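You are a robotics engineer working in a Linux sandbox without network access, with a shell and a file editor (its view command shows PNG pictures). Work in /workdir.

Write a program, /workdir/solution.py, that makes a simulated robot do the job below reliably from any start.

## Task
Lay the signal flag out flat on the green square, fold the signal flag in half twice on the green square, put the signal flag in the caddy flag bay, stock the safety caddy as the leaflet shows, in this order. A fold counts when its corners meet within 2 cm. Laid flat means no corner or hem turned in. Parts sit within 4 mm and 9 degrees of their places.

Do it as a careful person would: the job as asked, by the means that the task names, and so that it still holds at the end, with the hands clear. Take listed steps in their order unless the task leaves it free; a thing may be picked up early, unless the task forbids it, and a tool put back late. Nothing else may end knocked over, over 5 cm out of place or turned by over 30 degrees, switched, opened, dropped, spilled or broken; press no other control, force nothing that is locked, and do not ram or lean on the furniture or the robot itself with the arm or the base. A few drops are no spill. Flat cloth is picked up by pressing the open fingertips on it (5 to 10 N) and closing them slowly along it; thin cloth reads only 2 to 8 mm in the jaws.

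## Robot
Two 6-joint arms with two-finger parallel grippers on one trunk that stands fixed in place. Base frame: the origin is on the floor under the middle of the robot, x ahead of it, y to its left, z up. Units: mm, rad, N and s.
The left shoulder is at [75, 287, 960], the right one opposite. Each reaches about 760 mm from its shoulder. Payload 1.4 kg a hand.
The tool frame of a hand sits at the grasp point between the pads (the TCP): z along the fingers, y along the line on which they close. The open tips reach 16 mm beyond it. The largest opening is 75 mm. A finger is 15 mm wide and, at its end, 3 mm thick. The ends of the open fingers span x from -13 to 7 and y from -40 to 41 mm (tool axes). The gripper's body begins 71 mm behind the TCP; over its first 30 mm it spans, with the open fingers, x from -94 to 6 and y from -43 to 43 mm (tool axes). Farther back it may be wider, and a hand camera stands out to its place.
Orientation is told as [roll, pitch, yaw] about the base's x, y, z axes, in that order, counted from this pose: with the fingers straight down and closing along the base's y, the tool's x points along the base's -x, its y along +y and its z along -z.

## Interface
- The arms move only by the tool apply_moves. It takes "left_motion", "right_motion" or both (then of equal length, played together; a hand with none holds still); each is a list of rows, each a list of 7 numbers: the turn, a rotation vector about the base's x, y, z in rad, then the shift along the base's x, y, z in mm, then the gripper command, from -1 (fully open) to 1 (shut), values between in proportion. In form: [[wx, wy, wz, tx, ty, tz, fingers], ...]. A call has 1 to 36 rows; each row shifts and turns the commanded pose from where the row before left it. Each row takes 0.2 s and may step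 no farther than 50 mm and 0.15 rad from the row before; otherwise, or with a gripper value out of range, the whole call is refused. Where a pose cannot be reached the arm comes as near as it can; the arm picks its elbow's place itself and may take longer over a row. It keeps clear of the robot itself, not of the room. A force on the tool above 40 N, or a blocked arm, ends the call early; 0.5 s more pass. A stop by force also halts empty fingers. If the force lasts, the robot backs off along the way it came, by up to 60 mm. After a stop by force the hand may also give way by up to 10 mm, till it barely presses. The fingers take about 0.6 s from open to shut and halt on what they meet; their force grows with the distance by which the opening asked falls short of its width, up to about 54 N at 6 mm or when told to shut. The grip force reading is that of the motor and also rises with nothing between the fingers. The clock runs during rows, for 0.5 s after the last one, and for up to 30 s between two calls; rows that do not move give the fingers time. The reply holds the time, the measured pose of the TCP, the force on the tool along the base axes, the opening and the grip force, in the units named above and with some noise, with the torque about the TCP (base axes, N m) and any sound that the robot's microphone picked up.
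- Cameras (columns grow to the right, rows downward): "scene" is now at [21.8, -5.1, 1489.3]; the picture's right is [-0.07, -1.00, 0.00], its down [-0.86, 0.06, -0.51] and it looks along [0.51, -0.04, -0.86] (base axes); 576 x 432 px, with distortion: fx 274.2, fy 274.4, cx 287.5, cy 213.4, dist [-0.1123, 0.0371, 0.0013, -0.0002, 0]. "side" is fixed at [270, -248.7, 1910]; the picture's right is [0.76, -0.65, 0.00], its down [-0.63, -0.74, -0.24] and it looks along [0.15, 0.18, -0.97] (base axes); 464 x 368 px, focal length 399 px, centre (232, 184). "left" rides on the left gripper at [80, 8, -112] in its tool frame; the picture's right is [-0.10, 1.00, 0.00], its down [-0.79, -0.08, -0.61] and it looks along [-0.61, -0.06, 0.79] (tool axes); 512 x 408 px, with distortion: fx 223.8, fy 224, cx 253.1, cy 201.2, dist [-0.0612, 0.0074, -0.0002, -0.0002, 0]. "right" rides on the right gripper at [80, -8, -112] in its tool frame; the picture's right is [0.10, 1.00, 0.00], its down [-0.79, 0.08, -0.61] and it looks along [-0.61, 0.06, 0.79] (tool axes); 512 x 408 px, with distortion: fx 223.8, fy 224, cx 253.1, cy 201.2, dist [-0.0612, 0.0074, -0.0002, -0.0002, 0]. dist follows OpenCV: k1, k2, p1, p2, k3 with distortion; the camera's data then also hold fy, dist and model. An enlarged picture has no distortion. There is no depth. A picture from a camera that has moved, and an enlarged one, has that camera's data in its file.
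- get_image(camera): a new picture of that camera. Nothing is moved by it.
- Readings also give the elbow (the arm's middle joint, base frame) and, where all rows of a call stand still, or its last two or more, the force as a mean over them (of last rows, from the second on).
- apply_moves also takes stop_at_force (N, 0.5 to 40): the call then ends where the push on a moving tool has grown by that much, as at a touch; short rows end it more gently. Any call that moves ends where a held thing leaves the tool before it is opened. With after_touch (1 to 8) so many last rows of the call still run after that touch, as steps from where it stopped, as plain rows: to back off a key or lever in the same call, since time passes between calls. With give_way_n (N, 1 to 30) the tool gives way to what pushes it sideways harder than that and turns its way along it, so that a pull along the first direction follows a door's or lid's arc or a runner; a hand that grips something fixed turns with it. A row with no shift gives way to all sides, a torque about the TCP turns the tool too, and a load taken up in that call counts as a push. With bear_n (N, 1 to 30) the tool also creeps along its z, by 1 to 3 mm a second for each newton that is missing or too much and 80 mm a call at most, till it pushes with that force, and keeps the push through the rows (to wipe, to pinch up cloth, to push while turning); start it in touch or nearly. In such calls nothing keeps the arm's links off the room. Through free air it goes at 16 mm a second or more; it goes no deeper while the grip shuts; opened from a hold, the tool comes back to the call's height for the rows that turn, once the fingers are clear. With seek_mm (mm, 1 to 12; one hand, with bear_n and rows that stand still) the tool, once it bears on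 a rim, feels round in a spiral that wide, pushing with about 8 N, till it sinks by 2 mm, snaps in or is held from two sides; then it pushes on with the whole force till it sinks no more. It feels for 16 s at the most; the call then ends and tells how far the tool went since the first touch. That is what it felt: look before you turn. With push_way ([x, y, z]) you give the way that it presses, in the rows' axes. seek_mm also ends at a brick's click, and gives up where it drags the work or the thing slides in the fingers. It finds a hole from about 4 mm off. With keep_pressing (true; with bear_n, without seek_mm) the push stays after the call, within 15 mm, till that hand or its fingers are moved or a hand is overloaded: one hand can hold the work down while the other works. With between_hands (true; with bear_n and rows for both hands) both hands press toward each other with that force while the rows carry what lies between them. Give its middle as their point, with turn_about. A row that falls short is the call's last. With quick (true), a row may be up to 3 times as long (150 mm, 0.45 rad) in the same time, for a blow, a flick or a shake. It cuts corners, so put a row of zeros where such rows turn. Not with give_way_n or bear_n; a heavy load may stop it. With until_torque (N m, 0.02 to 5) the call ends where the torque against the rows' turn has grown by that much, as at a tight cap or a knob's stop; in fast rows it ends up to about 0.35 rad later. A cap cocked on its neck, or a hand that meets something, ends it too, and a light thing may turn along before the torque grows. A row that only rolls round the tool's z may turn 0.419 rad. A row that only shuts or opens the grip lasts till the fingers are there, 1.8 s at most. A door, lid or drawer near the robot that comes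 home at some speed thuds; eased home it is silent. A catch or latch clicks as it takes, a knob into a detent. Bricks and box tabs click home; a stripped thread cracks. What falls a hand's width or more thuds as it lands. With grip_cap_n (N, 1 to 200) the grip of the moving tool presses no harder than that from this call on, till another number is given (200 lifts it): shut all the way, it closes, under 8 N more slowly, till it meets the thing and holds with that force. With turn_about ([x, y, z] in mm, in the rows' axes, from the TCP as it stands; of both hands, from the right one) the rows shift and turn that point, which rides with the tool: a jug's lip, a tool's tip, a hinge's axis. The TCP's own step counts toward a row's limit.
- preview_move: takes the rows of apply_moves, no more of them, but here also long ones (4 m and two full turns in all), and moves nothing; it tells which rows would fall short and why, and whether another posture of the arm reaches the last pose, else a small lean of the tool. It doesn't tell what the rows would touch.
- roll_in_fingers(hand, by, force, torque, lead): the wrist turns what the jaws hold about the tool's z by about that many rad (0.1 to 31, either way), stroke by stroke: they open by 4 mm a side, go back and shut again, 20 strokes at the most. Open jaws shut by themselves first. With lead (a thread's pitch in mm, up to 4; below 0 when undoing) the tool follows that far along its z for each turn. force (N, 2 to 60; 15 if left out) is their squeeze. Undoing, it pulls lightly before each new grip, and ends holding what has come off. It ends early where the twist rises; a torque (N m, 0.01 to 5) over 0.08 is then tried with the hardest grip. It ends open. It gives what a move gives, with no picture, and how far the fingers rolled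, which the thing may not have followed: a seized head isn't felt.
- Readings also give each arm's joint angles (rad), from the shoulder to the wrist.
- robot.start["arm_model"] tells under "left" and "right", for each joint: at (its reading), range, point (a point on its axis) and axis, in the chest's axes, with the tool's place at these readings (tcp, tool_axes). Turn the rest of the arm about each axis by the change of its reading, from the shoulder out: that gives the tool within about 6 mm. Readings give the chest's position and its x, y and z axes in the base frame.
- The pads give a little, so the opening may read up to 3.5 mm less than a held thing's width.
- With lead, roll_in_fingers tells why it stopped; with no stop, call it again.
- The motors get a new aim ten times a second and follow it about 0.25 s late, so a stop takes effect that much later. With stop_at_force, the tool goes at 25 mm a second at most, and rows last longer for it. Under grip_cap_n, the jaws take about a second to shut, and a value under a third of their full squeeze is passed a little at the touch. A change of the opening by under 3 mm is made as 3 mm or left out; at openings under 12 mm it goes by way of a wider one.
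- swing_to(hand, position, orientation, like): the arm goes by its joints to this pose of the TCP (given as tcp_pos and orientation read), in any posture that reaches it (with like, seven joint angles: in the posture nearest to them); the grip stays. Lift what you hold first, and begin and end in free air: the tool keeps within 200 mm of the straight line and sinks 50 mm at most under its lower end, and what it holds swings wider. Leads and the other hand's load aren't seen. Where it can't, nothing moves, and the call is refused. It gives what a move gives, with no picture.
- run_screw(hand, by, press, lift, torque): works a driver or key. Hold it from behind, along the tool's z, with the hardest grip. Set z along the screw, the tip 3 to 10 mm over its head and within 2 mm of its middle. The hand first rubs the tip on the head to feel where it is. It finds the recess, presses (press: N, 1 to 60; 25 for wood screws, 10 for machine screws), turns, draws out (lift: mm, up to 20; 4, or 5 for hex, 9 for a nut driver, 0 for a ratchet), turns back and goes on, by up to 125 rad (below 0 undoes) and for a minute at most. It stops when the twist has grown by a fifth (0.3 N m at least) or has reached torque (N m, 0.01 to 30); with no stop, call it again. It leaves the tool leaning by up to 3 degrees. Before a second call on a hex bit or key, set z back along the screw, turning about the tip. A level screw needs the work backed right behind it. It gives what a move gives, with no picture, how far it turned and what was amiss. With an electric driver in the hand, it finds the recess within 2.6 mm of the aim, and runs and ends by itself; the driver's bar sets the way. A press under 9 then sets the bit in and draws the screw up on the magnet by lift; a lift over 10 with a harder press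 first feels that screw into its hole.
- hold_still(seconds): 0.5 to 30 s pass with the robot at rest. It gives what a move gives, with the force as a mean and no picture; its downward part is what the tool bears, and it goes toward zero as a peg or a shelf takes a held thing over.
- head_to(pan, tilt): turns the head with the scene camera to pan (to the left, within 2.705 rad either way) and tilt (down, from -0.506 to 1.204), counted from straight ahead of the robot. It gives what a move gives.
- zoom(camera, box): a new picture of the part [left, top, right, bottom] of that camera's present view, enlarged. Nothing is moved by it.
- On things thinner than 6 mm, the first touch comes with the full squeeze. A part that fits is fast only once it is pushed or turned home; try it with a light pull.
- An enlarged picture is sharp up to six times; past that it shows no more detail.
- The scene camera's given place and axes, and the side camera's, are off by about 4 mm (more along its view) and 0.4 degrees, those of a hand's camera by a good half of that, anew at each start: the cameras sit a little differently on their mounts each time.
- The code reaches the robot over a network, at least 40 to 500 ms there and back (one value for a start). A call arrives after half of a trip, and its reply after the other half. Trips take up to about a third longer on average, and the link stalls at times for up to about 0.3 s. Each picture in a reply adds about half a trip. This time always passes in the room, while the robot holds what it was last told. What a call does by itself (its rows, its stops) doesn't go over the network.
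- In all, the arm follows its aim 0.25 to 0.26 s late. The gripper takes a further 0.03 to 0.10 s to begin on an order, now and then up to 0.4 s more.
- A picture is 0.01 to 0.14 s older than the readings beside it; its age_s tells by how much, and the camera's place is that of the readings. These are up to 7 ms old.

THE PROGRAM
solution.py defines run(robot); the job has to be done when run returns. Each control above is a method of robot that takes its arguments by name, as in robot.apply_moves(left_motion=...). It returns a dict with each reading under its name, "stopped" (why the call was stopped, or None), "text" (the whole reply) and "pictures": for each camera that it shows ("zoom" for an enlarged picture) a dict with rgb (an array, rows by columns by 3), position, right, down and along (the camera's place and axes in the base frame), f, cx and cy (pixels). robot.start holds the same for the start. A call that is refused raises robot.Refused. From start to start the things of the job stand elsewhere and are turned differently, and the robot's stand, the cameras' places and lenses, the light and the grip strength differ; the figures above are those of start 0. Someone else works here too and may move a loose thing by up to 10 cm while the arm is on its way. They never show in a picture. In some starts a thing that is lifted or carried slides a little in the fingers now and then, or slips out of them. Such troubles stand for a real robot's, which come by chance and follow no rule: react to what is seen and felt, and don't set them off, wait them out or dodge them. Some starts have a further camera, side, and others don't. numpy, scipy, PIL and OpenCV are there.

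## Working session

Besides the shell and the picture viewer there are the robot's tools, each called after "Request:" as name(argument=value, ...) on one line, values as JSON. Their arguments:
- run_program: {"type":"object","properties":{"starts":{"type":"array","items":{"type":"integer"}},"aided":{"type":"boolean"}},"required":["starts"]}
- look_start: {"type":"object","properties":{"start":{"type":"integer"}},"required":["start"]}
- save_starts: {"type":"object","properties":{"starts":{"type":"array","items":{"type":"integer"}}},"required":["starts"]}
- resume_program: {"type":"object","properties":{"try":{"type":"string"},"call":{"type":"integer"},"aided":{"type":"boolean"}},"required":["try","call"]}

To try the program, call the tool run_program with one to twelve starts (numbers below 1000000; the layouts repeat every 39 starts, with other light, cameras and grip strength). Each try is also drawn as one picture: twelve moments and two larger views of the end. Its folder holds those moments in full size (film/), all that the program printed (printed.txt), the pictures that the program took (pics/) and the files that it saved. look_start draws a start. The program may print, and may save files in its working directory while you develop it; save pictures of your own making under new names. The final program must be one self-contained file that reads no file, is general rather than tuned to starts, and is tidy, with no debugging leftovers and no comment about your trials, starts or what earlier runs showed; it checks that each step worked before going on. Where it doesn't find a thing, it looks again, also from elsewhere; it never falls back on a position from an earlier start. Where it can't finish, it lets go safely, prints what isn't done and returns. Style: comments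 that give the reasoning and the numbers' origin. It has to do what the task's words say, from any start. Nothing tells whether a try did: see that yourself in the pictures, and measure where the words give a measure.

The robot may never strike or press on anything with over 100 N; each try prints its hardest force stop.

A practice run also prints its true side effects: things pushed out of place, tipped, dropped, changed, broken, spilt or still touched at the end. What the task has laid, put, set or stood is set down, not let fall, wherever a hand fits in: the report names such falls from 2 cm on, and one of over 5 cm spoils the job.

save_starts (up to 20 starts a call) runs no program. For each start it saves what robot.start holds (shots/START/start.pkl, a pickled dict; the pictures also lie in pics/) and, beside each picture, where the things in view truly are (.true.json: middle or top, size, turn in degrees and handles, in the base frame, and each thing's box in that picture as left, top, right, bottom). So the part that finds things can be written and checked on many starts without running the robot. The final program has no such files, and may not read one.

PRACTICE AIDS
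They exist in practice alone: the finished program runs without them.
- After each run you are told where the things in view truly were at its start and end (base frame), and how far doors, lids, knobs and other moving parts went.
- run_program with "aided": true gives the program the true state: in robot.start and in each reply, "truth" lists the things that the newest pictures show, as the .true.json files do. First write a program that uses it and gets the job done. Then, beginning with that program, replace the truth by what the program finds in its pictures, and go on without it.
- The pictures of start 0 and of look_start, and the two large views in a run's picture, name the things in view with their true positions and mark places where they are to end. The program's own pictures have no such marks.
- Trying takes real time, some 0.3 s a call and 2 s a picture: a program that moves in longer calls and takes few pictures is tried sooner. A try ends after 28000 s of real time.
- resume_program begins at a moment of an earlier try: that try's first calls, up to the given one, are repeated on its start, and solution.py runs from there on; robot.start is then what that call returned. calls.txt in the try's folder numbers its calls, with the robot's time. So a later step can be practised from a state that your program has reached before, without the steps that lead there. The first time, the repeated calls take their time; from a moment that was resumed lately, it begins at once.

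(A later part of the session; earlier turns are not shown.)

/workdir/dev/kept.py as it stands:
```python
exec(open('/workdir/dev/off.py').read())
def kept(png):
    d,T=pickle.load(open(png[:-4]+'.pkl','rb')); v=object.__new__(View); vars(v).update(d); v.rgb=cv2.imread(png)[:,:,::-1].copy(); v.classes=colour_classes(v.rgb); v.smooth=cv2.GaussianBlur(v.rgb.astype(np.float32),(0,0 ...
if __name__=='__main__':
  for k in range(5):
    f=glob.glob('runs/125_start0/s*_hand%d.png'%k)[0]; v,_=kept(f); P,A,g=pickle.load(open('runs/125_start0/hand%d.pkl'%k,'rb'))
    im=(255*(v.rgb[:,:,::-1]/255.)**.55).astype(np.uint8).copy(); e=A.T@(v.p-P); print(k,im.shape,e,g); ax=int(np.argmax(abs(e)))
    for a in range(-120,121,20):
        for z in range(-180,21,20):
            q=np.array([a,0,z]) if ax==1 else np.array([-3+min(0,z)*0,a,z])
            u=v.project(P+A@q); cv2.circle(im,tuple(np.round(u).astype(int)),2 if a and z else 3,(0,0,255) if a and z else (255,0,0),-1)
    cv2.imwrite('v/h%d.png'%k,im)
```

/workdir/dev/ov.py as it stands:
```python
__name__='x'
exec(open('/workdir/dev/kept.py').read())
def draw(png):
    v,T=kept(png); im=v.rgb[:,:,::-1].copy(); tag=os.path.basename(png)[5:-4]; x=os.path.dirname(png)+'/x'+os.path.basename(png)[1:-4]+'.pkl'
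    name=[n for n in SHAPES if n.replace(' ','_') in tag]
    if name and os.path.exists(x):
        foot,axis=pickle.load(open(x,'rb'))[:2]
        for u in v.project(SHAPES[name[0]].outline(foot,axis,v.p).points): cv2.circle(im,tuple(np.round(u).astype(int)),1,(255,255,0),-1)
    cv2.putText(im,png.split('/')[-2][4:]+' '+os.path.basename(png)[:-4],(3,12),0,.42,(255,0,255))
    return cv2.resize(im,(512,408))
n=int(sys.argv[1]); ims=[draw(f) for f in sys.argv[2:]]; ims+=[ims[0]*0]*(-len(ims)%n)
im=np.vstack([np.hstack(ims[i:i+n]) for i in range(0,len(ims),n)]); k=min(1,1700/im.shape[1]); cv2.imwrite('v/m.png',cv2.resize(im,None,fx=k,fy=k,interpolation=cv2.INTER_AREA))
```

Request:
run_program(starts=[1,2,3,4,5,6,7,8,9,10,11,12], aided=true)

```text
start 1: the program ran to its end; ended at 346 s after 209 calls; force stops 0; side effects: caddy bung l is still touched; picture: runs/128_start1/film.png
truly, at the start (base frame, mm): signal flag middle [489.0, 249.0, 743.0], its own corners [[344.0, 408.0, 740.0], [324.0, 111.0, 740.0], [559.0, 306.0, 741.0], [649.0, 409.0, 740.0]], 73% lying open; green square top [435.0, 265.0, 740.0], turned -90.0 degrees; caddy flag bay top [387.0, -85.0, 744.0], turned -90.0 degrees; signal horn middle [485.0, -509.0, 804.0], turned 178.0 degrees; flashlight middle [275.0, -406.0, 797.0], turned 103.0 degrees; spare plug tube middle [461.0, -387.0, 790.0], turned 80.0 degrees; shear pin tube middle [460.0, -247.0, 775.0], turned -164.0 degrees; large bung middle [327.0, -320.0, 782.0], turned -122.0 degrees; medium bung middle [579.0, -302.0, 776.0], turned 136.0 degrees; small bung middle [466.0, -294.0, 770.0], turned 91.0 degrees; patch tub middle [374.0, -451.0, 778.0], turned 118.0 degrees; safety caddy middle [450.0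, -85.0, 760.0], turned -90.0 degrees
truly, at the end (base frame, mm): signal flag middle [489.0, 249.0, 743.0], its own corners [[344.0, 408.0, 740.0], [324.0, 111.0, 740.0], [559.0, 306.0, 741.0], [649.0, 409.0, 740.0]], 73% lying open; green square top [435.0, 265.0, 740.0], turned -90.0 degrees; caddy flag bay top [387.0, -85.0, 744.0], turned -90.0 degrees; signal horn middle [572.0, -6.0, 808.0], turned 164.0 degrees; flashlight middle [573.0, -66.0, 801.0], turned -176.0 degrees; spare plug tube middle [571.0, -120.0, 794.0], turned 152.0 degrees; shear pin tube middle [571.0, -170.0, 779.0], turned -158.0 degrees; large bung middle [117.0, -622.0, 963.0], turned -178.0 degrees; medium bung middle [579.0, -302.0, 776.0], turned 136.0 degrees; small bung middle [466.0, -294.0, 770.0], turned 91.0 degrees; patch tub middle [374.0, -451.0, 778.0], turned 118.0 degrees

start 2: the program ran to its end; ended at 533 s after 313 calls; force stops 0; side effects: none; picture: runs/128_start2/film.png
truly, at the start (base frame, mm): signal flag middle [428.0, 57.0, 743.0], its own corners [[264.0, 194.0, 740.0], [284.0, -101.0, 740.0], [491.0, 122.0, 741.0], [566.0, 237.0, 740.0]], 74% lying open; green square top [385.0, 65.0, 740.0], turned -90.0 degrees; caddy flag bay top [337.0, -285.0, 744.0], turned -90.0 degrees; signal horn middle [250.0, -458.0, 804.0], turned -14.0 degrees; flashlight middle [541.0, -605.0, 797.0], turned -105.0 degrees; spare plug tube middle [340.0, -595.0, 790.0], turned -40.0 degrees; shear pin tube middle [330.0, -531.0, 775.0], turned -87.0 degrees; large bung middle [409.0, -502.0, 782.0], turned 150.0 degrees; medium bung middle [264.0, -550.0, 776.0], turned -42.0 degrees; small bung middle [307.0, -648.0, 770.0], turned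 -138.0 degrees; patch tub middle [590.0, -459.0, 778.0], turned -33.0 degrees; safety caddy middle [400.0, -285.0, 760.0], turned -90.0 degrees
truly, at the end (base frame, mm): signal flag middle [428.0, 57.0, 743.0], its own corners [[264.0, 194.0, 740.0], [284.0, -101.0, 740.0], [491.0, 122.0, 741.0], [566.0, 237.0, 740.0]], 74% lying open; green square top [385.0, 65.0, 740.0], turned -90.0 degrees; caddy flag bay top [337.0, -285.0, 744.0], turned -90.0 degrees; signal horn middle [522.0, -205.0, 808.0], turned 108.0 degrees; flashlight middle [523.0, -267.0, 801.0], turned -70.0 degrees; spare plug tube middle [521.0, -321.0, 794.0], turned -58.0 degrees; shear pin tube middle [522.0, -372.0, 779.0], turned -35.0 degrees; large bung middle [464.0, -202.0, 786.0], turned 174.0 degrees; medium bung middle [464.0, -260.0, 780.0], turned -4.0 degrees; small bung middle [463.0, -312.0, 774.0], turned -105.0 degrees; patch tub middle [464.0, -367.0, 782.0], turned -35.0 degrees

start 3: the program ran to its end; ended at 368 s after 201 calls; force stops 0; side effects: caddy bung l is still touched; picture: runs/128_start3/film.png
truly, at the start (base frame, mm): signal flag middle [406.0, 226.0, 743.0], its own corners [[251.0, 374.0, 740.0], [252.0, 78.0, 740.0], [474.0, 287.0, 741.0], [555.0, 397.0, 740.0]], 74% lying open; green square top [385.0, 165.0, 740.0], turned -90.0 degrees; caddy flag bay top [337.0, -185.0, 744.0], turned -90.0 degrees; signal horn middle [493.0, -414.0, 804.0], turned 88.0 degrees; flashlight middle [448.0, -586.0, 797.0], turned -145.0 degrees; spare plug tube middle [548.0, -353.0, 790.0], turned 94.0 degrees; shear pin tube middle [284.0, -476.0, 775.0], turned -75.0 degrees; large bung middle [541.0, -500.0, 782.0], turned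 78.0 degrees; medium bung middle [476.0, -497.0, 776.0], turned 87.0 degrees; small bung middle [401.0, -454.0, 770.0], turned -171.0 degrees; patch tub middle [411.0, -380.0, 778.0], turned 134.0 degrees; safety caddy middle [400.0, -185.0, 760.0], turned -90.0 degrees
truly, at the end (base frame, mm): signal flag middle [406.0, 226.0, 743.0], its own corners [[251.0, 374.0, 740.0], [252.0, 78.0, 740.0], [474.0, 287.0, 741.0], [555.0, 397.0, 740.0]], 74% lying open; green square top [385.0, 165.0, 740.0], turned -90.0 degrees; caddy flag bay top [337.0, -185.0, 744.0], turned -90.0 degrees; signal horn middle [521.0, -106.0, 808.0], turned 66.0 degrees; flashlight middle [523.0, -167.0, 801.0], turned -93.0 degrees; spare plug tube middle [521.0, -221.0, 794.0], turned 43.0 degrees; shear pin tube middle [522.0, -270.0, 779.0], turned -33.0 degrees; large bung middle [107.0, -619.0, 963.0], turned 20.0 degrees; medium bung middle [476.0, -497.0, 776.0], turned 87.0 degrees; small bung middle [401.0, -454.0, 770.0], turned -171.0 degrees; patch tub middle [411.0, -380.0, 778.0], turned 134.0 degrees

start 4: the program ran to its end; ended at 187 s after 106 calls; force stops 0; side effects: caddy horn is still touched; picture: runs/128_start4/film.png
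truly, at the start (base frame, mm): signal flag middle [405.0, 248.0, 743.0], its own corners [[246.0, 393.0, 740.0], [254.0, 97.0, 740.0], [471.0, 311.0, 741.0], [550.0, 422.0, 740.0]], 74% lying open; green square top [385.0, 215.0, 740.0], turned -90.0 degrees; caddy flag bay top [337.0, -135.0, 744.0], turned -90.0 degrees; signal horn middle [478.0, -419.0, 804.0], turned -173.0 degrees; flashlight middle [479.0, -318.0, 797.0], turned -49.0 degrees; spare plug tube middle [236.0, -500.0, 790.0], turned 112.0 degrees; shear pin tube middle [384.0, -419.0, 775.0], turned 0.0 degrees; large bung middle [574.0, -480.0, 782.0], turned -177.0 degrees; medium bung middle [289.0, -308.0, 776.0], turned 157.0 degrees; small bung middle [307.0, -451.0, 770.0], turned -119.0 degrees; patch tub middle [355.0, -307.0, 778.0], turned 51.0 degrees; safety caddy middle [400.0, -135.0, 760.0], turned -90.0 degrees
truly, at the end (base frame, mm): signal flag middle [405.0, 248.0, 743.0], its own corners [[246.0, 393.0, 740.0], [254.0, 97.0, 740.0], [471.0, 311.0, 741.0], [550.0, 422.0, 740.0]], 74% lying open; green square top [385.0, 215.0, 740.0], turned -90.0 degrees; caddy flag bay top [337.0, -135.0, 744.0], turned -90.0 degrees; signal horn middle [113.0, -620.0, 968.0], turned 124.0 degrees; flashlight middle [523.0, -117.0, 801.0], turned -25.0 degrees; spare plug tube middle [236.0, -500.0, 790.0], turned 112.0 degrees; shear pin tube middle [384.0, -419.0, 775.0], turned 0.0 degrees; large bung middle [574.0, -480.0, 782.0], turned -177.0 degrees; medium bung middle [289.0, -308.0, 776.0], turned 157.0 degrees; small bung middle [307.0, -451.0, 770.0], turned -119.0 degrees; patch tub middle [355.0, -307.0, 778.0], turned 51.0 degrees

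start 5: the program ran to its end; ended at 499 s after 279 calls; force stops 0; side effects: caddy patches is still touched; picture: runs/128_start5/film.png
truly, at the start (base frame, mm): signal flag middle [524.0, 188.0, 743.0], its own corners [[407.0, 367.0, 740.0], [340.0, 80.0, 740.0], [604.0, 232.0, 741.0], [708.0, 321.0, 740.0]], 74% lying open; green square top [485.0, 165.0, 740.0], turned -90.0 degrees; caddy flag bay top [437.0, -185.0, 744.0], turned -90.0 degrees; signal horn middle [344.0, -497.0, 804.0], turned -89.0 degrees; flashlight middle [675.0, -384.0, 797.0], turned -139.0 degrees; spare plug tube middle [553.0, -406.0, 790.0], turned -67.0 degrees; shear pin tube middle [603.0, -505.0, 775.0], turned 167.0 degrees; large bung middle [472.0, -405.0, 782.0], turned -118.0 degrees; medium bung middle [529.0, -502.0, 776.0], turned 10.0 degrees; small bung middle [347.0, -372.0, 770.0], turned 57.0 degrees; patch tub middle [699.0, -532.0, 778.0], turned 63.0 degrees; safety caddy middle [500.0, -185.0, 760.0], turned -90.0 degrees
truly, at the end (base frame, mm): signal flag middle [524.0, 188.0, 743.0], its own corners [[407.0, 367.0, 740.0], [340.0, 80.0, 740.0], [604.0, 232.0, 741.0], [708.0, 321.0, 740.0]], 74% lying open; green square top [485.0, 165.0, 740.0], turned -90.0 degrees; caddy flag bay top [437.0, -185.0, 744.0], turned -90.0 degrees; signal horn middle [623.0, -106.0, 808.0], turned -73.0 degrees; flashlight middle [621.0, -167.0, 801.0], turned -108.0 degrees; spare plug tube middle [623.0, -220.0, 794.0], turned -15.0 degrees; shear pin tube middle [623.0, -271.0, 779.0], turned -169.0 degrees; large bung middle [564.0, -102.0, 786.0], turned -81.0 degrees; medium bung middle [564.0, -161.0, 780.0], turned 49.0 degrees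; small bung middle [562.0, -211.0, 774.0], turned 82.0 degrees; patch tub middle [109.0, -608.0, 957.0], turned 3.0 degrees

start 6: the program ran to its end; ended at 466 s after 265 calls; force stops 0; side effects: none; picture: runs/128_start6/film.png
truly, at the start (base frame, mm): signal flag middle [449.0, 106.0, 743.0], its own corners [[302.0, 263.0, 740.0], [287.0, -33.0, 740.0], [520.0, 163.0, 741.0], [607.0, 268.0, 740.0]], 74% lying open; green square top [435.0, 115.0, 740.0], turned -90.0 degrees; caddy flag bay top [387.0, -235.0, 744.0], turned -90.0 degrees; signal horn middle [546.0, -601.0, 804.0], turned 3.0 degrees; flashlight middle [245.0, -379.0, 797.0], turned -29.0 degrees; spare plug tube middle [536.0, -460.0, 790.0], turned -33.0 degrees; shear pin tube middle [303.0, -458.0, 775.0], turned -100.0 degrees; large bung middle [566.0, -530.0, 782.0], turned 43.0 degrees; medium bung middle [330.0, -405.0, 776.0], turned -78.0 degrees; small bung middle [456.0, -439.0, 770.0], turned 122.0 degrees; patch tub middle [369.0, -501.0, 778.0], turned 18.0 degrees; safety caddy middle [450.0, -235.0, 760.0], turned -90.0 degrees
truly, at the end (base frame, mm): signal flag middle [449.0, 106.0, 743.0], its own corners [[302.0, 263.0, 740.0], [287.0, -33.0, 740.0], [520.0, 163.0, 741.0], [607.0, 268.0, 740.0]], 74% lying open; green square top [435.0, 115.0, 740.0], turned -90.0 degrees; caddy flag bay top [387.0, -235.0, 744.0], turned -90.0 degrees; signal horn middle [572.0, -155.0, 808.0], turned 11.0 degrees; flashlight middle [572.0, -217.0, 801.0], turned 37.0 degrees; spare plug tube middle [571.0, -270.0, 794.0], turned 48.0 degrees; shear pin tube middle [573.0, -322.0, 779.0], turned -69.0 degrees; large bung middle [514.0,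 -151.0, 786.0], turned 85.0 degrees; medium bung middle [514.0, -212.0, 780.0], turned -64.0 degrees; small bung middle [514.0, -262.0, 774.0], turned 128.0 degrees; patch tub middle [514.0, -318.0, 782.0], turned 39.0 degrees

start 7: the program ran to its end; ended at 419 s after 230 calls; force stops 0; side effects: none; picture: runs/128_start7/film.png
truly, at the start (base frame, mm): signal flag middle [488.0, 92.0, 743.0], its own corners [[359.0, 263.0, 740.0], [312.0, -29.0, 740.0], [565.0, 141.0, 741.0], [663.0, 236.0, 740.0]], 73% lying open; green square top [485.0, 65.0, 740.0], turned -90.0 degrees; caddy flag bay top [437.0, -285.0, 744.0], turned -90.0 degrees; signal horn middle [487.0, -545.0, 804.0], turned 176.0 degrees; flashlight middle [694.0, -443.0, 797.0], turned -169.0 degrees; spare plug tube middle [342.0, -532.0, 790.0], turned 60.0 degrees; shear pin tube middle [525.0, -719.0, 775.0], turned 115.0 degrees; large bung middle [433.0, -471.0, 782.0], turned -46.0 degrees; medium bung middle [572.0, -475.0, 776.0], turned -57.0 degrees; small bung middle [466.0, -609.0, 770.0], turned 148.0 degrees; patch tub middle [586.0, -557.0, 778.0], turned 58.0 degrees
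truly, at the end (base frame, mm): signal flag middle [488.0, 92.0, 743.0], its own corners [[359.0, 263.0, 740.0], [312.0, -29.0, 740.0], [565.0, 141.0, 741.0], [663.0, 236.0, 740.0]], 73% lying open; green square top [485.0, 65.0, 740.0], turned -90.0 degrees; caddy flag bay top [437.0, -285.0, 744.0], turned -90.0 degrees; signal horn middle [622.0, -205.0, 808.0], turned 176.0 degrees; flashlight middle [622.0, -267.0, 801.0], turned -153.0 degrees; spare plug tube middle [622.0, -320.0, 794.0], turned 137.0 degrees; shear pin tube middle [621.0, -371.0, 779.0], turned 150.0 degrees; large bung middle [564.0, -202.0, 786.0], turned -21.0 degrees; medium bung middle [564.0, -261.0, 780.0], turned -34.0 degrees; small bung middle [564.0, -311.0, 774.0], turned -174.0 degrees; patch tub middle [564.0, -367.0, 782.0], turned 57.0 degrees

start 8: the program ran to its end; ended at 387 s after 222 calls; force stops 0; side effects: none; picture: runs/128_start8/film.png
truly, at the start (base frame, mm): signal flag middle [432.0, 244.0, 743.0], its own corners [[259.0, 370.0, 740.0], [298.0, 78.0, 740.0], [492.0, 313.0, 741.0], [557.0, 432.0, 740.0]], 74% lying open; green square top [435.0, 265.0, 740.0], turned -90.0 degrees; caddy flag bay top [387.0, -85.0, 744.0], turned -90.0 degrees; signal horn middle [760.0, -279.0, 804.0], turned 140.0 degrees; flashlight middle [442.0, -398.0, 797.0], turned 173.0 degrees; spare plug tube middle [348.0, -430.0, 790.0], turned -127.0 degrees; shear pin tube middle [545.0, -348.0, 775.0], turned 41.0 degrees; large bung middle [366.0, -329.0, 782.0], turned 138.0 degrees; medium bung middle [458.0, -341.0, 776.0], turned -82.0 degrees; small bung middle [294.0, -288.0, 770.0], turned 55.0 degrees; patch tub middle [295.0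, -370.0, 778.0], turned 179.0 degrees; safety caddy middle [450.0, -85.0, 760.0], turned -90.0 degrees
truly, at the end (base frame, mm): signal flag middle [432.0, 244.0, 743.0], its own corners [[259.0, 370.0, 740.0], [298.0, 78.0, 740.0], [492.0, 313.0, 741.0], [557.0, 432.0, 740.0]], 74% lying open; green square top [435.0, 265.0, 740.0], turned -90.0 degrees; caddy flag bay top [387.0, -85.0, 744.0], turned -90.0 degrees; signal horn middle [760.0, -279.0, 804.0], turned 140.0 degrees; flashlight middle [572.0, -67.0, 801.0], turned -150.0 degrees; spare plug tube middle [572.0, -120.0, 794.0], turned -45.0 degrees; shear pin tube middle [571.0, -171.0, 779.0], turned 61.0 degrees; large bung middle [514.0, -2.0, 786.0], turned 177.0 degrees; medium bung middle [514.0, -60.0, 780.0], turned -59.0 degrees; small bung middle [513.0, -111.0, 774.0], turned 56.0 degrees; patch tub middle [513.0, -167.0, 782.0], turned -129.0 degrees

start 9: the program ran to its end; ended at 457 s after 282 calls; force stops 0; side effects: none; picture: runs/128_start9/film.png
truly, at the start (base frame, mm): signal flag middle [480.0, 224.0, 743.0], its own corners [[330.0, 377.0, 740.0], [321.0, 81.0, 740.0], [550.0, 282.0, 741.0], [635.0, 389.0, 740.0]], 74% lying open; green square top [435.0, 215.0, 740.0], turned -90.0 degrees; caddy flag bay top [387.0, -135.0, 744.0], turned -90.0 degrees; signal horn middle [344.0, -391.0, 804.0], turned 115.0 degrees; flashlight middle [591.0, -375.0, 797.0], turned -27.0 degrees; spare plug tube middle [465.0, -376.0, 790.0], turned -173.0 degrees; shear pin tube middle [260.0, -338.0, 775.0], turned 173.0 degrees; large bung middle [388.0, -304.0, 782.0], turned -103.0 degrees; medium bung middle [588.0, -483.0, 776.0], turned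 -137.0 degrees; small bung middle [331.0, -307.0, 770.0], turned 122.0 degrees; patch tub middle [486.0, -307.0, 778.0], turned 159.0 degrees; safety caddy middle [450.0, -135.0, 760.0], turned -90.0 degrees
truly, at the end (base frame, mm): signal flag middle [480.0, 224.0, 743.0], its own corners [[330.0, 377.0, 740.0], [321.0, 81.0, 740.0], [550.0, 282.0, 741.0], [635.0, 389.0, 740.0]], 74% lying open; green square top [435.0, 215.0, 740.0], turned -90.0 degrees; caddy flag bay top [387.0, -135.0, 744.0], turned -90.0 degrees; signal horn middle [571.0, -56.0, 808.0], turned 127.0 degrees; flashlight middle [571.0, -118.0, 801.0], turned 0.0 degrees; spare plug tube middle [571.0, -171.0, 794.0], turned -87.0 degrees; shear pin tube middle [571.0, -221.0, 779.0], turned -118.0 degrees; large bung middle [513.0, -52.0, 786.0], turned -103.0 degrees; medium bung middle [514.0, -111.0, 780.0], turned -95.0 degrees; small bung middle [514.0, -161.0, 774.0], turned 140.0 degrees; patch tub middle [513.0, -218.0, 782.0], turned 151.0 degrees

start 10: the program ran to its end; ended at 491 s after 250 calls; force stops 0; side effects: none; picture: runs/128_start10/film.png
truly, at the start (base frame, mm): signal flag middle [473.0, 227.0, 743.0], its own corners [[319.0, 375.0, 740.0], [318.0, 80.0, 740.0], [541.0, 288.0, 741.0], [624.0, 396.0, 740.0]], 73% lying open; green square top [435.0, 165.0, 740.0], turned -90.0 degrees; caddy flag bay top [387.0, -185.0, 744.0], turned -90.0 degrees; signal horn middle [525.0, -440.0, 804.0], turned 0.0 degrees; flashlight middle [356.0, -448.0, 797.0], turned 126.0 degrees; spare plug tube middle [431.0, -448.0, 790.0], turned 119.0 degrees; shear pin tube middle [318.0, -338.0, 775.0], turned -179.0 degrees; large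 bung middle [446.0, -568.0, 782.0], turned -8.0 degrees; medium bung middle [274.0, -394.0, 776.0], turned -152.0 degrees; small bung middle [475.0, -355.0, 770.0], turned -168.0 degrees; patch tub middle [551.0, -362.0, 778.0], turned 156.0 degrees; safety caddy middle [450.0, -185.0, 760.0], turned -90.0 degrees
truly, at the end (base frame, mm): signal flag middle [473.0, 227.0, 743.0], its own corners [[319.0, 375.0, 740.0], [318.0, 80.0, 740.0], [541.0, 288.0, 741.0], [624.0, 396.0, 740.0]], 73% lying open; green square top [435.0, 165.0, 740.0], turned -90.0 degrees; caddy flag bay top [387.0, -185.0, 744.0], turned -90.0 degrees; signal horn middle [573.0, -105.0, 808.0], turned -11.0 degrees; flashlight middle [572.0, -167.0, 801.0], turned 164.0 degrees; spare plug tube middle [571.0, -221.0, 794.0], turned -161.0 degrees; shear pin tube middle [572.0, -270.0, 779.0], turned -168.0 degrees; large bung middle [488.0, -496.0, 757.0], turned -22.0 degrees; medium bung middle [276.0, -403.0, 753.0], turned -37.0 degrees; small bung middle [514.0, -211.0, 774.0], turned -152.0 degrees; patch tub middle [514.0, -267.0, 782.0], turned 156.0 degrees

start 11: the program ran to its end; ended at 441 s after 263 calls; force stops 0; side effects: none; picture: runs/128_start11/film.png
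truly, at the start (base frame, mm): signal flag middle [449.0, 167.0, 743.0], its own corners [[329.0, 345.0, 740.0], [266.0, 57.0, 740.0], [529.0, 211.0, 741.0], [631.0, 302.0, 740.0]], 74% lying open; green square top [385.0, 165.0, 740.0], turned -90.0 degrees; caddy flag bay top [337.0, -185.0, 744.0], turned -90.0 degrees; signal horn middle [652.0, -438.0, 804.0], turned -76.0 degrees; flashlight middle [303.0, -545.0, 797.0], turned 157.0 degrees; spare plug tube middle [480.0, -347.0, 790.0], turned -63.0 degrees; shear pin tube middle [485.0, -452.0, 775.0], turned 175.0 degrees; large bung middle [409.0, -369.0, 782.0], turned -14.0 degrees; medium bung middle [535.0, -413.0, 776.0], turned -122.0 degrees; small bung middle [323.0, -487.0, 770.0], turned 9.0 degrees; patch tub middle [228.0, -357.0, 778.0], turned -52.0 degrees; safety caddy middle [400.0, -185.0, 760.0], turned -90.0 degrees
truly, at the end (base frame, mm): signal flag middle [449.0, 167.0, 743.0], its own corners [[329.0, 345.0, 740.0], [266.0, 57.0, 740.0], [529.0, 211.0, 741.0], [631.0, 302.0, 740.0]], 74% lying open; green square top [385.0, 165.0, 740.0], turned -90.0 degrees; caddy flag bay top [337.0, -185.0, 744.0], turned -90.0 degrees; signal horn middle [522.0, -106.0, 808.0], turned 20.0 degrees; flashlight middle [523.0, -167.0, 801.0], turned -145.0 degrees; spare plug tube middle [521.0, -222.0, 794.0], turned -114.0 degrees; shear pin tube middle [522.0, -271.0, 779.0], turned -162.0 degrees; large bung middle [464.0, -102.0, 786.0], turned 33.0 degrees; medium bung middle [463.0, -160.0, 780.0], turned -89.0 degrees; small bung middle [464.0, -210.0, 774.0], turned 57.0 degrees; patch tub middle [464.0, -268.0, 782.0], turned -67.0 degrees

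start 12: the program ran to its end; ended at 503 s after 262 calls; force stops 0; side effects: none; picture: runs/128_start12/film.png
truly, at the start (base frame, mm): signal flag middle [430.0, 161.0, 743.0], its own corners [[312.0, 340.0, 740.0], [247.0, 52.0, 740.0], [510.0, 206.0, 741.0], [614.0, 294.0, 740.0]], 74% lying open; green square top [385.0, 165.0, 740.0], turned -90.0 degrees; caddy flag bay top [337.0, -185.0, 744.0], turned -90.0 degrees; signal horn middle [384.0, -355.0, 804.0], turned -143.0 degrees; flashlight middle [603.0, -537.0, 797.0], turned 177.0 degrees; spare plug tube middle [625.0, -451.0, 790.0], turned 79.0 degrees; shear pin tube middle [335.0, -537.0, 775.0], turned 13.0 degrees; large bung middle [423.0, -540.0, 782.0], turned 168.0 degrees; medium bung middle [485.0, -370.0, 776.0], turned -87.0 degrees; small bung middle [234.0, -423.0, 770.0], turned -111.0 degrees; patch tub middle [332.0, -465.0, 778.0], turned -130.0 degrees; safety caddy middle [400.0, -185.0, 760.0], turned -90.0 degrees
truly, at the end (base frame, mm): signal flag middle [430.0, 161.0, 743.0], its own corners [[312.0, 340.0, 740.0], [247.0, 52.0, 740.0], [510.0, 206.0, 741.0], [614.0, 294.0, 740.0]], 74% lying open; green square top [385.0, 165.0, 740.0], turned -90.0 degrees; caddy flag bay top [337.0, -185.0, 744.0], turned -90.0 degrees; signal horn middle [521.0, -106.0, 808.0], turned -169.0 degrees; flashlight middle [523.0, -167.0, 801.0], turned -143.0 degrees; spare plug tube middle [522.0, -220.0, 794.0], turned 153.0 degrees; shear pin tube middle [521.0, -272.0, 779.0], turned 55.0 degrees; large bung middle [463.0, -103.0, 786.0], turned -162.0 degrees; medium bung middle [463.0, -161.0, 780.0], turned -58.0 degrees; small bung middle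 [463.0, -211.0, 774.0], turned -92.0 degrees; patch tub middle [464.0, -268.0, 782.0], turned -109.0 degrees
```

```bash
cd /workdir; for n in 1 2 3 4 5 6 7 8 9 10 11 12; do echo "== $n"; grep -E "FAILED|LOST|STOPPED|truth|slide -?([5-9]|[1-3][0-9])\." runs/128_start$n/log.txt | grep -v "changed by as much" | cut -c1-200; done; echo; for n in 1 3 4 5; do echo "== $n"; tail -n 14 runs/128_start$n/log.txt | cut -c1-190; done
```

```text
== 1
 393 #207 FAILED the large bung would not go in
 393 #207 truth {'name': 'large bung', 'centre': [518.0, 1.0, 823.0], 'size': [41.0, 41.0, 85.0], 'yaw': -64.0, 'tilt': 2, 'foot_top_z': [779.0, 866.0]}
== 2
== 3
 458 #199 FAILED the large bung would not go in
 458 #199 truth {'name': 'large bung', 'centre': [466.0, -99.0, 825.0], 'size': [41.0, 41.0, 85.0], 'yaw': 137.0, 'tilt': 1, 'foot_top_z': [782.0, 868.0]}
== 4
 203 #70 slide -6.0 -3
 216 #79 slide 18.0 3
 227 #87 slide 35.0 -3
 241 #95 slide 19.0 0
 253 #104 FAILED the signal horn would not go in
 253 #104 truth {'name': 'signal horn', 'centre': [519.0, -12.0, 854.0], 'size': [47.0, 46.0, 128.0], 'yaw': -68.0, 'tilt': 2, 'foot_top_z': [789.0, 920.0]}
== 5
 614 #277 FAILED the patch tub would not go in
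 614 #277 truth {'name': 'patch tub', 'centre': [575.0, -265.0, 819.0], 'size': [38.0, 37.0, 76.0], 'yaw': 105.0, 'tilt': 1, 'foot_top_z': [780.0, 857.0]}
== 6
 124 #35 STOPPED out of reach
 125 #36 STOPPED out of reach
 126 #37 STOPPED out of reach
 127 #38 LOST flashlight
== 7
== 8
 162 #56 FAILED the hand finds no room to take the signal horn
 162 #56 truth {'name': 'signal horn', 'centre': [760.0, -279.0, 804.0], 'size': [47.0, 46.0, 128.0], 'yaw': 140.0, 'tilt': 0, 'foot_top_z': [740.0, 868.0]}
== 9
== 10
 339 #142 STOPPED stopped in row 1 (right hand): the held thing left the tool; the commanded pose is now the measured one
 339 #142 LOST large bung
 378 #158 STOPPED stopped in row 1 (right hand): the held thing left the tool; the commanded pose is now the measured one
 378 #158 LOST large bung
 412 #171 FAILED the large bung was not found
 412 #171 truth {'name': 'large bung', 'centre': [488.0, -496.0, 757.0], 'size': [41.0, 41.0, 85.0], 'yaw': -22.0, 'tilt': 96, 'foot_top_z': [727.0, 788.0]}
 441 #183 STOPPED stopped in row 6 (right hand): the held thing left the tool; the commanded pose is now the measured one
 441 #183 LOST medium bung
 476 #196 FAILED the medium bung was not found
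 476 #196 truth {'name': 'medium bung', 'centre': [276.0, -403.0, 753.0], 'size': [31.0, 31.0, 72.0], 'yaw': -37.0, 'tilt': 96, 'foot_top_z': [732.0, 775.0]}
 508 #210 slide -6.0 2
== 11
 185 #67 slide -6.0 0
== 12
 249 #102 slide 5.0 -2

== 1
 373 #194 sunk -0.52 [ 0.37 -0.15  0.52] [-2.4 -0.3  3. ] True
 375 #195 held [4 4 3 4 8 9 6 4 5 7 8 6 3 4 5 4 4 4 5 5 4 4 4 4 4 3 3 3 2 2 2 2 1 2 1 1 1 1 1 1 2 2]
 375 #195 slide -1.0 0
 375 #195 refine 76 183 [-0.73 -0.27 -0.  ] [0.28 0.72 0.78] [0.15 0.06 0.06]
 375 #195 hole 38 42 [-0.32  1.47  0.   -0.24] [0.16 0.1  0.   0.13] foot [1.05 0.75 1.02] [-0.16  0.65] true [2.8 1. ] z -1 tilt 2
 389 #204 aligned 2.5 [ 0.86 -0.85  2.18] [0.01 0.46] [-1.6 -1.5 -0.5]
 390 #205 STOPPED stopped in row 5 (right hand): the force on the tool changed by as much as was asked; the commanded pose now lies on the row's line, as far along as the tool got
 390 #205 sunk -0.96 [0.6  0.48 0.96] [-3.3 -1.7 -0.1] True
 392 #206 held [ 4  4  3  4  7 10  7  4  4  5  8  9  5  4  4  4  4  4  5  5  5  4  4  4  4  3  3  2  2  2  2  2  2  1  1  1  1  1  2  2  2  2]
 392 #206 slide -1.0 0
 392 #206 refine 78 183 [0.6  0.22 0.  ] [-0.06 -0.55  1.  ] [0.15 0.06 0.06]
 392 #206 hole 36 40 [ 0.02  0.74  0.   -0.2 ] [0.17 0.1  0.   0.14] foot [0.84 1.57 1.19] [0.47 0.16] true [2.8 2. ] z 0 tilt 2
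 393 #207 FAILED the large bung would not go in
 393 #207 truth {'name': 'large bung', 'centre': [518.0, 1.0, 823.0], 'size': [41.0, 41.0, 85.0], 'yaw': -64.0, 'tilt': 2, 'foot_top_z': [779.0, 866.0]}
== 3
 434 #187 sunk -0.71 [0.71 1.17 0.71] [-3.4 -1.2  3.5] True
 435 #188 held [4 4 3 4 6 9 9 5 4 5 7 8 5 4 4 4 4 4 4 5 4 4 4 5 4 4 3 3 3 3 2 2 2 2 2 2 2 2 2 2 2 2]
 435 #188 slide -1.0 0
 435 #188 refine 82 183 [ 0.72  0.43 -0.  ] [0.89 0.08 0.04] [0.16 0.06 0.05]
 435 #188 hole 39 46 [ 1.09  1.51  0.   -0.67] [0.17 0.1  0.   0.14] foot [0.51 2.24 0.72] [ 0.85 -0.35] true [1.8 2. ] z 0 tilt 1
 451 #196 aligned 2.5 [ 0.44 -0.13  2.65] [ 0.48 -0.16] [-2.4 -0.7 -0.1]
 453 #197 STOPPED stopped in row 4 (right hand): the force on the tool changed by as much as was asked; the commanded pose now lies on the row's line, as far along as the tool got
 453 #197 sunk -0.23 [1.02 0.9  0.23] [-3.5 -1.   4.8] True
 455 #198 held [4 4 4 4 6 9 8 5 4 6 8 8 4 4 4 4 4 4 5 4 4 4 4 5 4 4 3 3 2 2 2 2 2 2 2 2 2 2 2 2 2 2]
 455 #198 slide -1.0 1
 455 #198 refine 82 184 [-0.27 -0.76  0.  ] [ 0.72 -0.31 -0.04] [0.18 0.06 0.06]
 455 #198 hole 40 42 [ 1.75  0.99  0.   -0.83] [0.17 0.1  0.   0.14] foot [0.67 2.21 0.78] [-0.28 -0.38] true [1.8 3. ] z 0 tilt 1
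 458 #199 FAILED the large bung would not go in
 458 #199 truth {'name': 'large bung', 'centre': [466.0, -99.0, 825.0], 'size': [41.0, 41.0, 85.0], 'yaw': 137.0, 'tilt': 1, 'foot_top_z': [782.0, 868.0]}
== 4
 227 #87 hole 46 46 [-0.62  4.45  0.01  1.  ] [0.11 0.19 0.   0.13] foot [  3.3  -24.09  -1.12] [0.02 2.07] true [-2.2 11. ] z 1 tilt 3
 238 #93 aligned 3.5 [0.13 0.16 4.2 ] [-0.31  0.82] [ 0.4 -0.1  0.4]
 240 #94 STOPPED stopped in row 3 (right hand): the force on the tool changed by as much as was asked; the commanded pose now lies on the row's line, as far along as the tool got
 240 #94 sunk -3.33 [1.2  1.25 3.33] [-2.8 -0.9 -0.5] True
 241 #95 held [2 2 2 1 1 2 1 2 2 2 2 2 2 2 1 2 2 1 1 1 1 1 2 4 4 4 4 4 3 3 3 3 3 2 2 2 2 2 2 2 2 1]
 241 #95 slide 19.0 0
 241 #95 refine 33 279 [ 1.11 -0.53 -0.  ] [ 2.48  1.88 -1.2 ] [0.18 0.1  0.13]
 241 #95 hole 33 34 [-1.72  4.88  0.    0.17] [0.24 0.34 0.   0.28] foot [-0.44 -6.93 -1.34] [0.49 0.04] true [-4.2 35. ] z 7 tilt 2
 248 #101 aligned 3.5 [0.52 0.46 4.17] [0.64 0.2 ] [0.7 1.  0.1]
 250 #102 STOPPED stopped in row 6 (right hand): the force on the tool changed by as much as was asked; the commanded pose now lies on the row's line, as far along as the tool got
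 250 #102 sunk 2.26 [ 0.02  0.15 -2.26] [1.6 0.3 4. ] True
 251 #103 held [2 2 2 2 2 2 2 2 2 2 2 2 2 2 2 2 2 2 2 2 2 2 2 2 2 2 2 2 2 2 2 2 2 2 1 1 1 1 1 1 1 1]
 253 #104 FAILED the signal horn would not go in
 253 #104 truth {'name': 'signal horn', 'centre': [519.0, -12.0, 854.0], 'size': [47.0, 46.0, 128.0], 'yaw': -68.0, 'tilt': 2, 'foot_top_z': [789.0, 920.0]}
== 5
 595 #267 sunk 0.47 [11.63  1.09 -0.47] [-1.  -0.2  1.3] True
 596 #268 held [2 2 3 5 8 5 2 1 1 2 2 2 4 5 6 5 4 4 5 5 5 4 3 2 2 2 3 3 3 3 3 2 2 2 2 3 2 2 2 2 3 3]
 596 #268 slide -2.0 0
 596 #268 refine 67 141 [ 0.13 -0.03 -0.  ] [1.28 0.04 1.05] [0.32 0.09 0.12]
 596 #268 hole 25 27 [1.95 2.86 0.   0.44] [0.19 0.13 0.   0.16] foot [12.72  1.07  0.65] [-1.65 -0.59] true [13.8  2.1] z 0 tilt 1
 608 #274 aligned 3.5 [0.39 0.43 4.  ] [ 0.95 -0.26] [-2.3 -0.9  0.6]
 611 #275 STOPPED stopped in row 8 (right hand): the force on the tool changed by as much as was asked; the commanded pose now lies on the row's line, as far along as the tool got
 611 #275 sunk 0.41 [12.55  0.78 -0.41] [-0.7  0.   1.3] True
 612 #276 held [2 2 2 4 8 6 2 2 1 1 2 2 3 4 6 6 5 4 4 5 5 5 4 3 3 2 3 3 3 3 3 2 2 3 2 2 2 2 2 2 2 2]
 612 #276 slide -2.0 0
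 612 #276 refine 66 141 [ 0.05 -0.29  0.  ] [0.77 0.25 1.03] [0.32 0.09 0.12]
 612 #276 hole 24 25 [1.89 3.19 0.01 0.37] [0.22 0.14 0.   0.17] foot [13.43  1.1   0.69] [-1.76 -0.64] true [13.8  2.1] z 0 tilt 1
 614 #277 FAILED the patch tub would not go in
 614 #277 truth {'name': 'patch tub', 'centre': [575.0, -265.0, 819.0], 'size': [38.0, 37.0, 76.0], 'yaw': 105.0, 'tilt': 1, 'foot_top_z': [780.0, 857.0]}
```

```bash
cd /workdir; for n in 1 2 3 4 5 6 7 8 9 10 11 12; do python3 - $n <<'E'
import sys,re
n=sys.argv[1]; L=open(f'runs/128_start{n}/log.txt').read().split('\n'); out=[]; cur=None
for l in L:
    w=l.split()
    if len(w)>2 and w[2]=='plan': nm=' '.join(w[3:5]).split(' [')[0]; tl=re.search(r'\[ *(-?\d+)',l).group(1)
    if len(w)>2 and w[2]=='gripped': out.append(f'| {nm[:8]} t{tl}:')
    if len(w)>2 and w[2]=='sunk':
        m=re.search(r'\[(.*?)\]',l).group(1).split(); out.append('%.0f(%.0f,%.0f)'%(float(w[3]),float(m[0]),float(m[1])))
print(n,' '.join(out))
E
done; sed -n '/plan large/,$p' runs/128_start1/log.txt | grep -v "held\|STOPPED\|refine" | head -24 | cut -c1-190; sed -n '/plan signal/,$p' runs/128_start4/log.txt | head -16 | cut -c1-190;  grep -E "^(13[7-9]|14[0-2]|15[4-8]|18[0-3]) " runs/128_start10/trace.txt | cut -c1-200
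```

```text
1 | flashlig t34: 29(-1,-1) | signal h t48: 1(1,-4) 2(-0,-1) 28(-1,-0) | shear pi t20: 25(-1,-0) | spare pl t34: 27(-2,-0) | large bu t34: -0(3,2) -1(-0,-0) -1(5,5) -1(0,-0) -1(1,0)
2 | flashlig t27: 29(-0,1) | signal h t0: 27(2,-1) | shear pi t10: 0(-2,-0) 1(3,-0) 28(-0,-1) | spare pl t10: -4(0,-1) 27(0,1) | large bu t20: 3(-1,-0) -0(1,-0) 26(0,-1) | medium b t20: 1(-0,-0) -1(1,-1) 23(0,0) 25(-0,1) | small bu t10: 2(0,2) -2(0,0) 0(-1,-0) -1(1,0) 25(-1,-0) 25(-1,0) | patch tu t27: 28(-1,0)
3 | flashlig t20: 27(-0,-1) | signal h t34: 5(-0,0) 26(-2,-0) | shear pi t10: 1(-1,0) 25(1,-1) 29(1,-1) | spare pl t10: -5(0,1) 27(1,-1) | large bu t34: -0(0,0) -0(0,1) -0(0,1) -1(1,1) -0(1,1)
4 | flashlig t20: 28(0,-0) | signal h t34: -6(-1,2) -2(1,1) -3(1,1) 2(0,0)
5 | flashlig t41: 6(-2,-2) 25(-3,-2) | signal h t48: 28(-0,-0) | shear pi t27: 28(0,0) | spare pl t41: -2(4,1) 2(7,2) 29(-1,-0) | large bu t27: 26(-0,-1) | medium b t27: -2(-0,0) 1(1,1) 28(-0,-0) | small bu t20: 26(-3,-1) | patch tu t54: 4(0,-0) -1(12,1) 1(11,1) 0(12,1) 0(13,1)
6 | flashlig t20: 23(-3,-0) 29(-2,-1) | signal h t48: 30(-0,1) | shear pi t20: 30(0,0) | spare pl t34: 27(0,-0) | large bu t27: 0(3,-0) 1(4,1) 1(2,1) 29(-0,-0) | medium b t20: 1(1,-0) 28(-1,-1) | small bu t10: -1(2,-1) 28(-1,-0) | patch tu t10: 28(-1,-0)
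7 | flashlig t48: 29(-1,-2) | signal h t48: 29(1,-0) | shear pi t41: 28(-1,-1) | spare pl t41: 29(-1,0) | large bu t20: -1(2,1) 28(-0,1) | medium b t27: 29(-0,0) | small bu t20: 26(-0,0) | patch tu t34: 2(-1,2) 28(-2,-0)
8 | flashlig t34: 25(-1,-1) | shear pi t20: 22(-1,1) 29(-0,0) | spare pl t34: 27(-0,-1) | large bu t34: 29(0,0) | medium b t27: -2(1,1) 0(2,0) 27(-0,-1) | small bu t20: -3(1,1) 30(-0,-0) | patch tu t10: 27(-1,0)
9 | flashlig t27: 23(-2,-1) 29(-2,-1) | signal h t48: 2(5,-2) 3(0,-1) -2(5,1) 23(-1,-1) 29(-1,-1) | shear pi t20: 23(-1,-1) 29(-1,-1) | spare pl t27: -3(1,3) 25(0,0) | large bu t20: -0(0,-2) 0(0,-1) 27(-1,-1) | medium b t27: 29(0,-0) | small bu t20: 28(-0,1) | patch tu t10: 29(-0,0)
10 | flashlig t20: 27(-0,0) | signal h t48: 28(0,-1) | shear pi t20: 30(0,-0) | spare pl t34: 0(-4,1) 28(0,-1) | large bu t34: | large bu t34: | medium b t27: | small bu t20: -2(0,1) 29(-0,-0) | patch tu t10: 27(0,-1)
11 | flashlig t10: 28(0,-0) | signal h t34: -3(-0,2) 2(0,1) 28(-1,-1) | shear pi t10: 27(1,-0) | spare pl t10: -4(-1,-0) 29(-0,0) | large bu t34: -0(-1,-1) -1(1,0) 22(0,-1) 23(0,-1) | medium b t27: 28(-1,-1) | small bu t20: -2(1,1) 29(0,0) | patch tu t10: 28(-0,0)
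12 | flashlig t34: 29(0,0) | signal h t34: 1(0,-2) 26(-0,0) | shear pi t10: 23(-1,1) 29(-2,1) | spare pl t34: -0(0,2) 1(1,2) 30(0,-0) | large bu t20: 0(-1,-0) 29(0,-1) | medium b t27: 28(0,-0) | small bu t10: -1(0,-0) 29(-0,0) | patch tu t10: 17(0,1) 17(0,1)
 302 #144 plan large bung [ 34. -20.   0.] 48.0 53.82 6.78 7.0
 309 #147 confirm large bung 0.76 [ 0.44 -1.85  2.21] err [-0.4 -0.7  2.7] tilt 0
 310 #147 plan large bung [ 34. -20.   0.] 48.0 53.82 6.83 7.0
 317 #153 at grip [-0.12  0.11 -1.47] [-1.26  1.41  0.3 ]
 319 #154 gripped 33.0 [-0.14  0.    0.42] [ 0.47 -0.41 -1.53]
 319 #154 carry at 75
 328 #158 slide -1.0 2
 328 #158 hole 56 56 [-1.41  1.78  0.01 -0.02] [0.17 0.1  0.   0.17] foot [-0.72 -1.4  31.19] [-0.22  1.48] true [-0.2  0. ] z 30 tilt 0
 339 #166 aligned 2.5 [0.62 0.34 2.72] [-0.37  0.12] [ 0.4 -0.8  0.2]
 342 #167 sunk -0.14 [3.31 1.87 0.14] [-3.  -0.3  0.3] True
 343 #168 slide -2.0 0
 343 #168 hole 36 37 [ 0.79 -0.14 -0.    0.02] [0.17 0.09 0.   0.12] foot [2.58 4.8  0.65] [-2.88 -0.48] true [1.8 4. ] z -1 tilt 2
 352 #177 aligned 2.5 [-0.51  0.09  1.51] [0.64 0.37] [1.5 1.5 0.1]
 354 #178 sunk -0.66 [-0.12 -0.39  0.66] [0.6 1.1 3.8] True
 355 #179 slide -1.0 0
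 355 #179 hole 35 37 [ 0.66  0.39 -0.    0.17] [0.17 0.1  0.   0.13] foot [0.65 0.07 0.93] [ 0.81 -0.6 ] true [2.8 0. ] z -1 tilt 2
 362 #185 aligned 3.5 [0.1  0.79 4.76] [ 1.25 -0.11] [-3.2 -2.3  0. ]
 364 #186 sunk -0.6 [4.57 4.78 0.6 ] [-0.2 -0.5  1.8] True
 365 #187 slide -1.0 0
 365 #187 hole 41 44 [-0.42  1.6   0.   -0.05] [0.15 0.09 0.   0.13] foot [6.69 4.2  1.34] [-0.41 -1.09] true [7.8 4. ] z 0 tilt 2
 372 #193 aligned 3.5 [-0.44 -0.12  3.12] [0.46 0.3 ] [1.  0.3 0.6]
 373 #194 sunk -0.52 [ 0.37 -0.15  0.52] [-2.4 -0.3  3. ] True
 375 #195 slide -1.0 0
 375 #195 hole 38 42 [-0.32  1.47  0.   -0.24] [0.16 0.1  0.   0.13] foot [1.05 0.75 1.02] [-0.16  0.65] true [2.8 1. ] z -1 tilt 2
 175 #56 plan signal horn [34.  0. 60.] 68.0 64.4 7.0 6.48
 182 #59 refine 285 330 [-0.03 -0.19  0.  ] [-4.05  0.61  2.38] [0.12 0.04 0.1 ]
 182 #59 confirm signal horn 0.79 [ 0.67 -2.42  2.39] err [ 0.7 -0.7  2.4] tilt 0
 184 #59 plan signal horn [34.  0. 60.] 68.0 64.4 7.0 6.48
 191 #65 at grip [ 0.61 -0.17 -1.89] [-0.12  0.45  0.21]
 193 #66 gripped 45.2 [-0.42 -0.08  0.09] [ 0.43 -0.29 -2.41]
 193 #66 carry at 145
 203 #70 held [3 2 2 2 3 3 3 2 3 3 3 3 4 4 4 3 2 2 2 2 2 2 2 2 2 1 1 1 1 1 1 1 1 1 1 1 2 2 2 2 1 1]
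 203 #70 slide -6.0 -3
 203 #70 refine 47 276 [ 0.05 -1.72 -0.  ] [ 0.53 -0.62  0.26] [0.38 0.08 0.18]
 203 #70 hole 59 60 [1.22 2.06 0.   2.71] [0.1  0.2  0.   0.17] foot [-1.55 -2.87 30.81] [ 0.98 -1.14] true [-6.2 -1. ] z 22 tilt 1
 213 #77 aligned 2.5 [-0.27  0.46  4.5 ] [ 0.05 -1.47] [-5.  -2.4  6.6]
 215 #78 STOPPED stopped in row 3 (right hand): the force on the tool changed by as much as was asked; the commanded pose now lies on the row's line, as far along as the tool got
 215 #78 sunk -5.64 [-0.63  1.86  5.64] [-1.8 -1.2  3.1] True
 216 #79 held [1 1 1 1 1 1 2 2 2 1 1 2 2 2 1 1 1 1 1 1 1 3 4 5 5 5 5 5 4 4 4 3 3 3 2 2 2 2 2 1 1 1]
 216 #79 slide 18.0 3
137 269.1 right 2 {'stop_at_force': 9} [444.2, -568.2, 842.6] [-0.052, -0.595, -0.586] [-0.3, 0.3, 1.4] [0.04, 0.03, 0.01] 53.9 0.1 None []
138 272.0 right 11 {'stop_at_force': 9} [443.9, -566.7, 799.0] [-0.052, -0.593, -0.585] [0.2, -0.4, 1.8] [0.04, 0.02, 0.02] 53.9 0.0 None []
139 273.4 right 3 {'stop_at_force': 9} [442.6, -567.4, 792.8] [-0.053, -0.595, -0.587] [0.2, -0.2, 0.6] [0.04, 0.04, 0.05] 53.9 0.1 None []
140 275.6 right 6 {} [443.6, -568.4, 792.8] [-0.053, -0.6, -0.588] [-2.3, 1.1, 1.7] [0.0, -0.01, 0.05] 34.4 50.8 None []
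141 278.5 right 10 {} [448.5, -570.8, 935.1] [-0.052, -0.611, -0.588] [-0.2, 0.4, -1.5] [-0.02, -0.04, -0.03] 35.8 0.0 None []
142 279.9 right 24 {} [448.5, -565.1, 934.6] [-0.053, -0.599, -0.578] [0.3, -0.1, -0.3] [0.0, -0.01, -0.01] 0.0 37.1 stopped in row 1 (right hand): the held thing left the tool; the commanded pose is 
154 307.1 right 11 {'stop_at_force': 9} [453.1, -572.3, 799.3] [-0.059, -0.611, -0.579] [0.2, 0.3, 1.1] [0.01, 0.01, 0.0] 53.5 0.0 None []
155 308.5 right 3 {'stop_at_force': 9} [451.2, -571.3, 794.5] [-0.059, -0.611, -0.581] [-0.1, -0.4, 0.8] [0.07, 0.02, 0.0] 53.5 0.0 None []
156 310.9 right 6 {} [452.0, -571.3, 793.8] [-0.061, -0.614, -0.578] [0.2, 0.4, 0.6] [0.06, -0.02, -0.01] 33.7 50.9 None []
157 313.8 right 10 {} [455.9, -571.8, 933.7] [-0.061, -0.625, -0.577] [-0.2, -1.0, -2.3] [0.01, -0.06, 0.02] 34.4 0.1 None []
158 314.6 right 24 {} [456.1, -567.9, 933.7] [-0.059, -0.618, -0.57] [1.5, -1.4, -0.8] [-0.03, -0.04, 0.02] 0.0 39.1 stopped in row 1 (right hand): the held thing left the tool; the commanded pose is 
180 361.7 right 3 {'stop_at_force': 9} [270.6, -394.2, 796.1] [-0.033, -0.499, -0.983] [0.0, 1.0, 0.6] [-0.02, 0.01, 0.02] 44.0 0.0 None []
181 363.8 right 6 {} [270.4, -394.0, 795.6] [-0.033, -0.499, -0.983] [-1.0, 0.6, 2.3] [0.06, -0.01, 0.03] 23.9 51.0 None []
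182 365.6 right 5 {} [275.9, -394.7, 868.3] [-0.016, -0.517, -0.988] [-0.1, -0.5, -1.4] [0.03, 0.0, -0.01] 23.9 50.2 None []
183 367.5 right 18 {} [367.4, -350.6, 868.2] [-0.042, -0.482, -0.567] [-1.9, 0.2, 0.5] [-0.01, 0.03, -0.02] 0.0 37.2 stopped in row 6 (right hand): the held thing left the tool; the commanded pose is 
```

```bash
cd /workdir; python3 dev/ov.py 4 runs/128_start4/s070_o*.png runs/128_start4/s079_o*.png runs/128_start1/s1[56]?_over_large*.png runs/128_start1/s206_o*.png runs/128_start5/s276_o*.png runs/128_start10/s14[5-9]_parts.png runs/128_start10/s16[0-3]_parts.png  runs/128_start10/s18[4-8]_parts.png; ls runs/128_start10/*parts.png
```

```text
runs/128_start10/s031_parts.png
runs/128_start10/s146_parts.png
runs/128_start10/s162_parts.png
runs/128_start10/s165_parts.png
runs/128_start10/s168_parts.png
runs/128_start10/s171_parts.png
runs/128_start10/s187_parts.png
runs/128_start10/s190_parts.png
runs/128_start10/s193_parts.png
runs/128_start10/s196_parts.png
```

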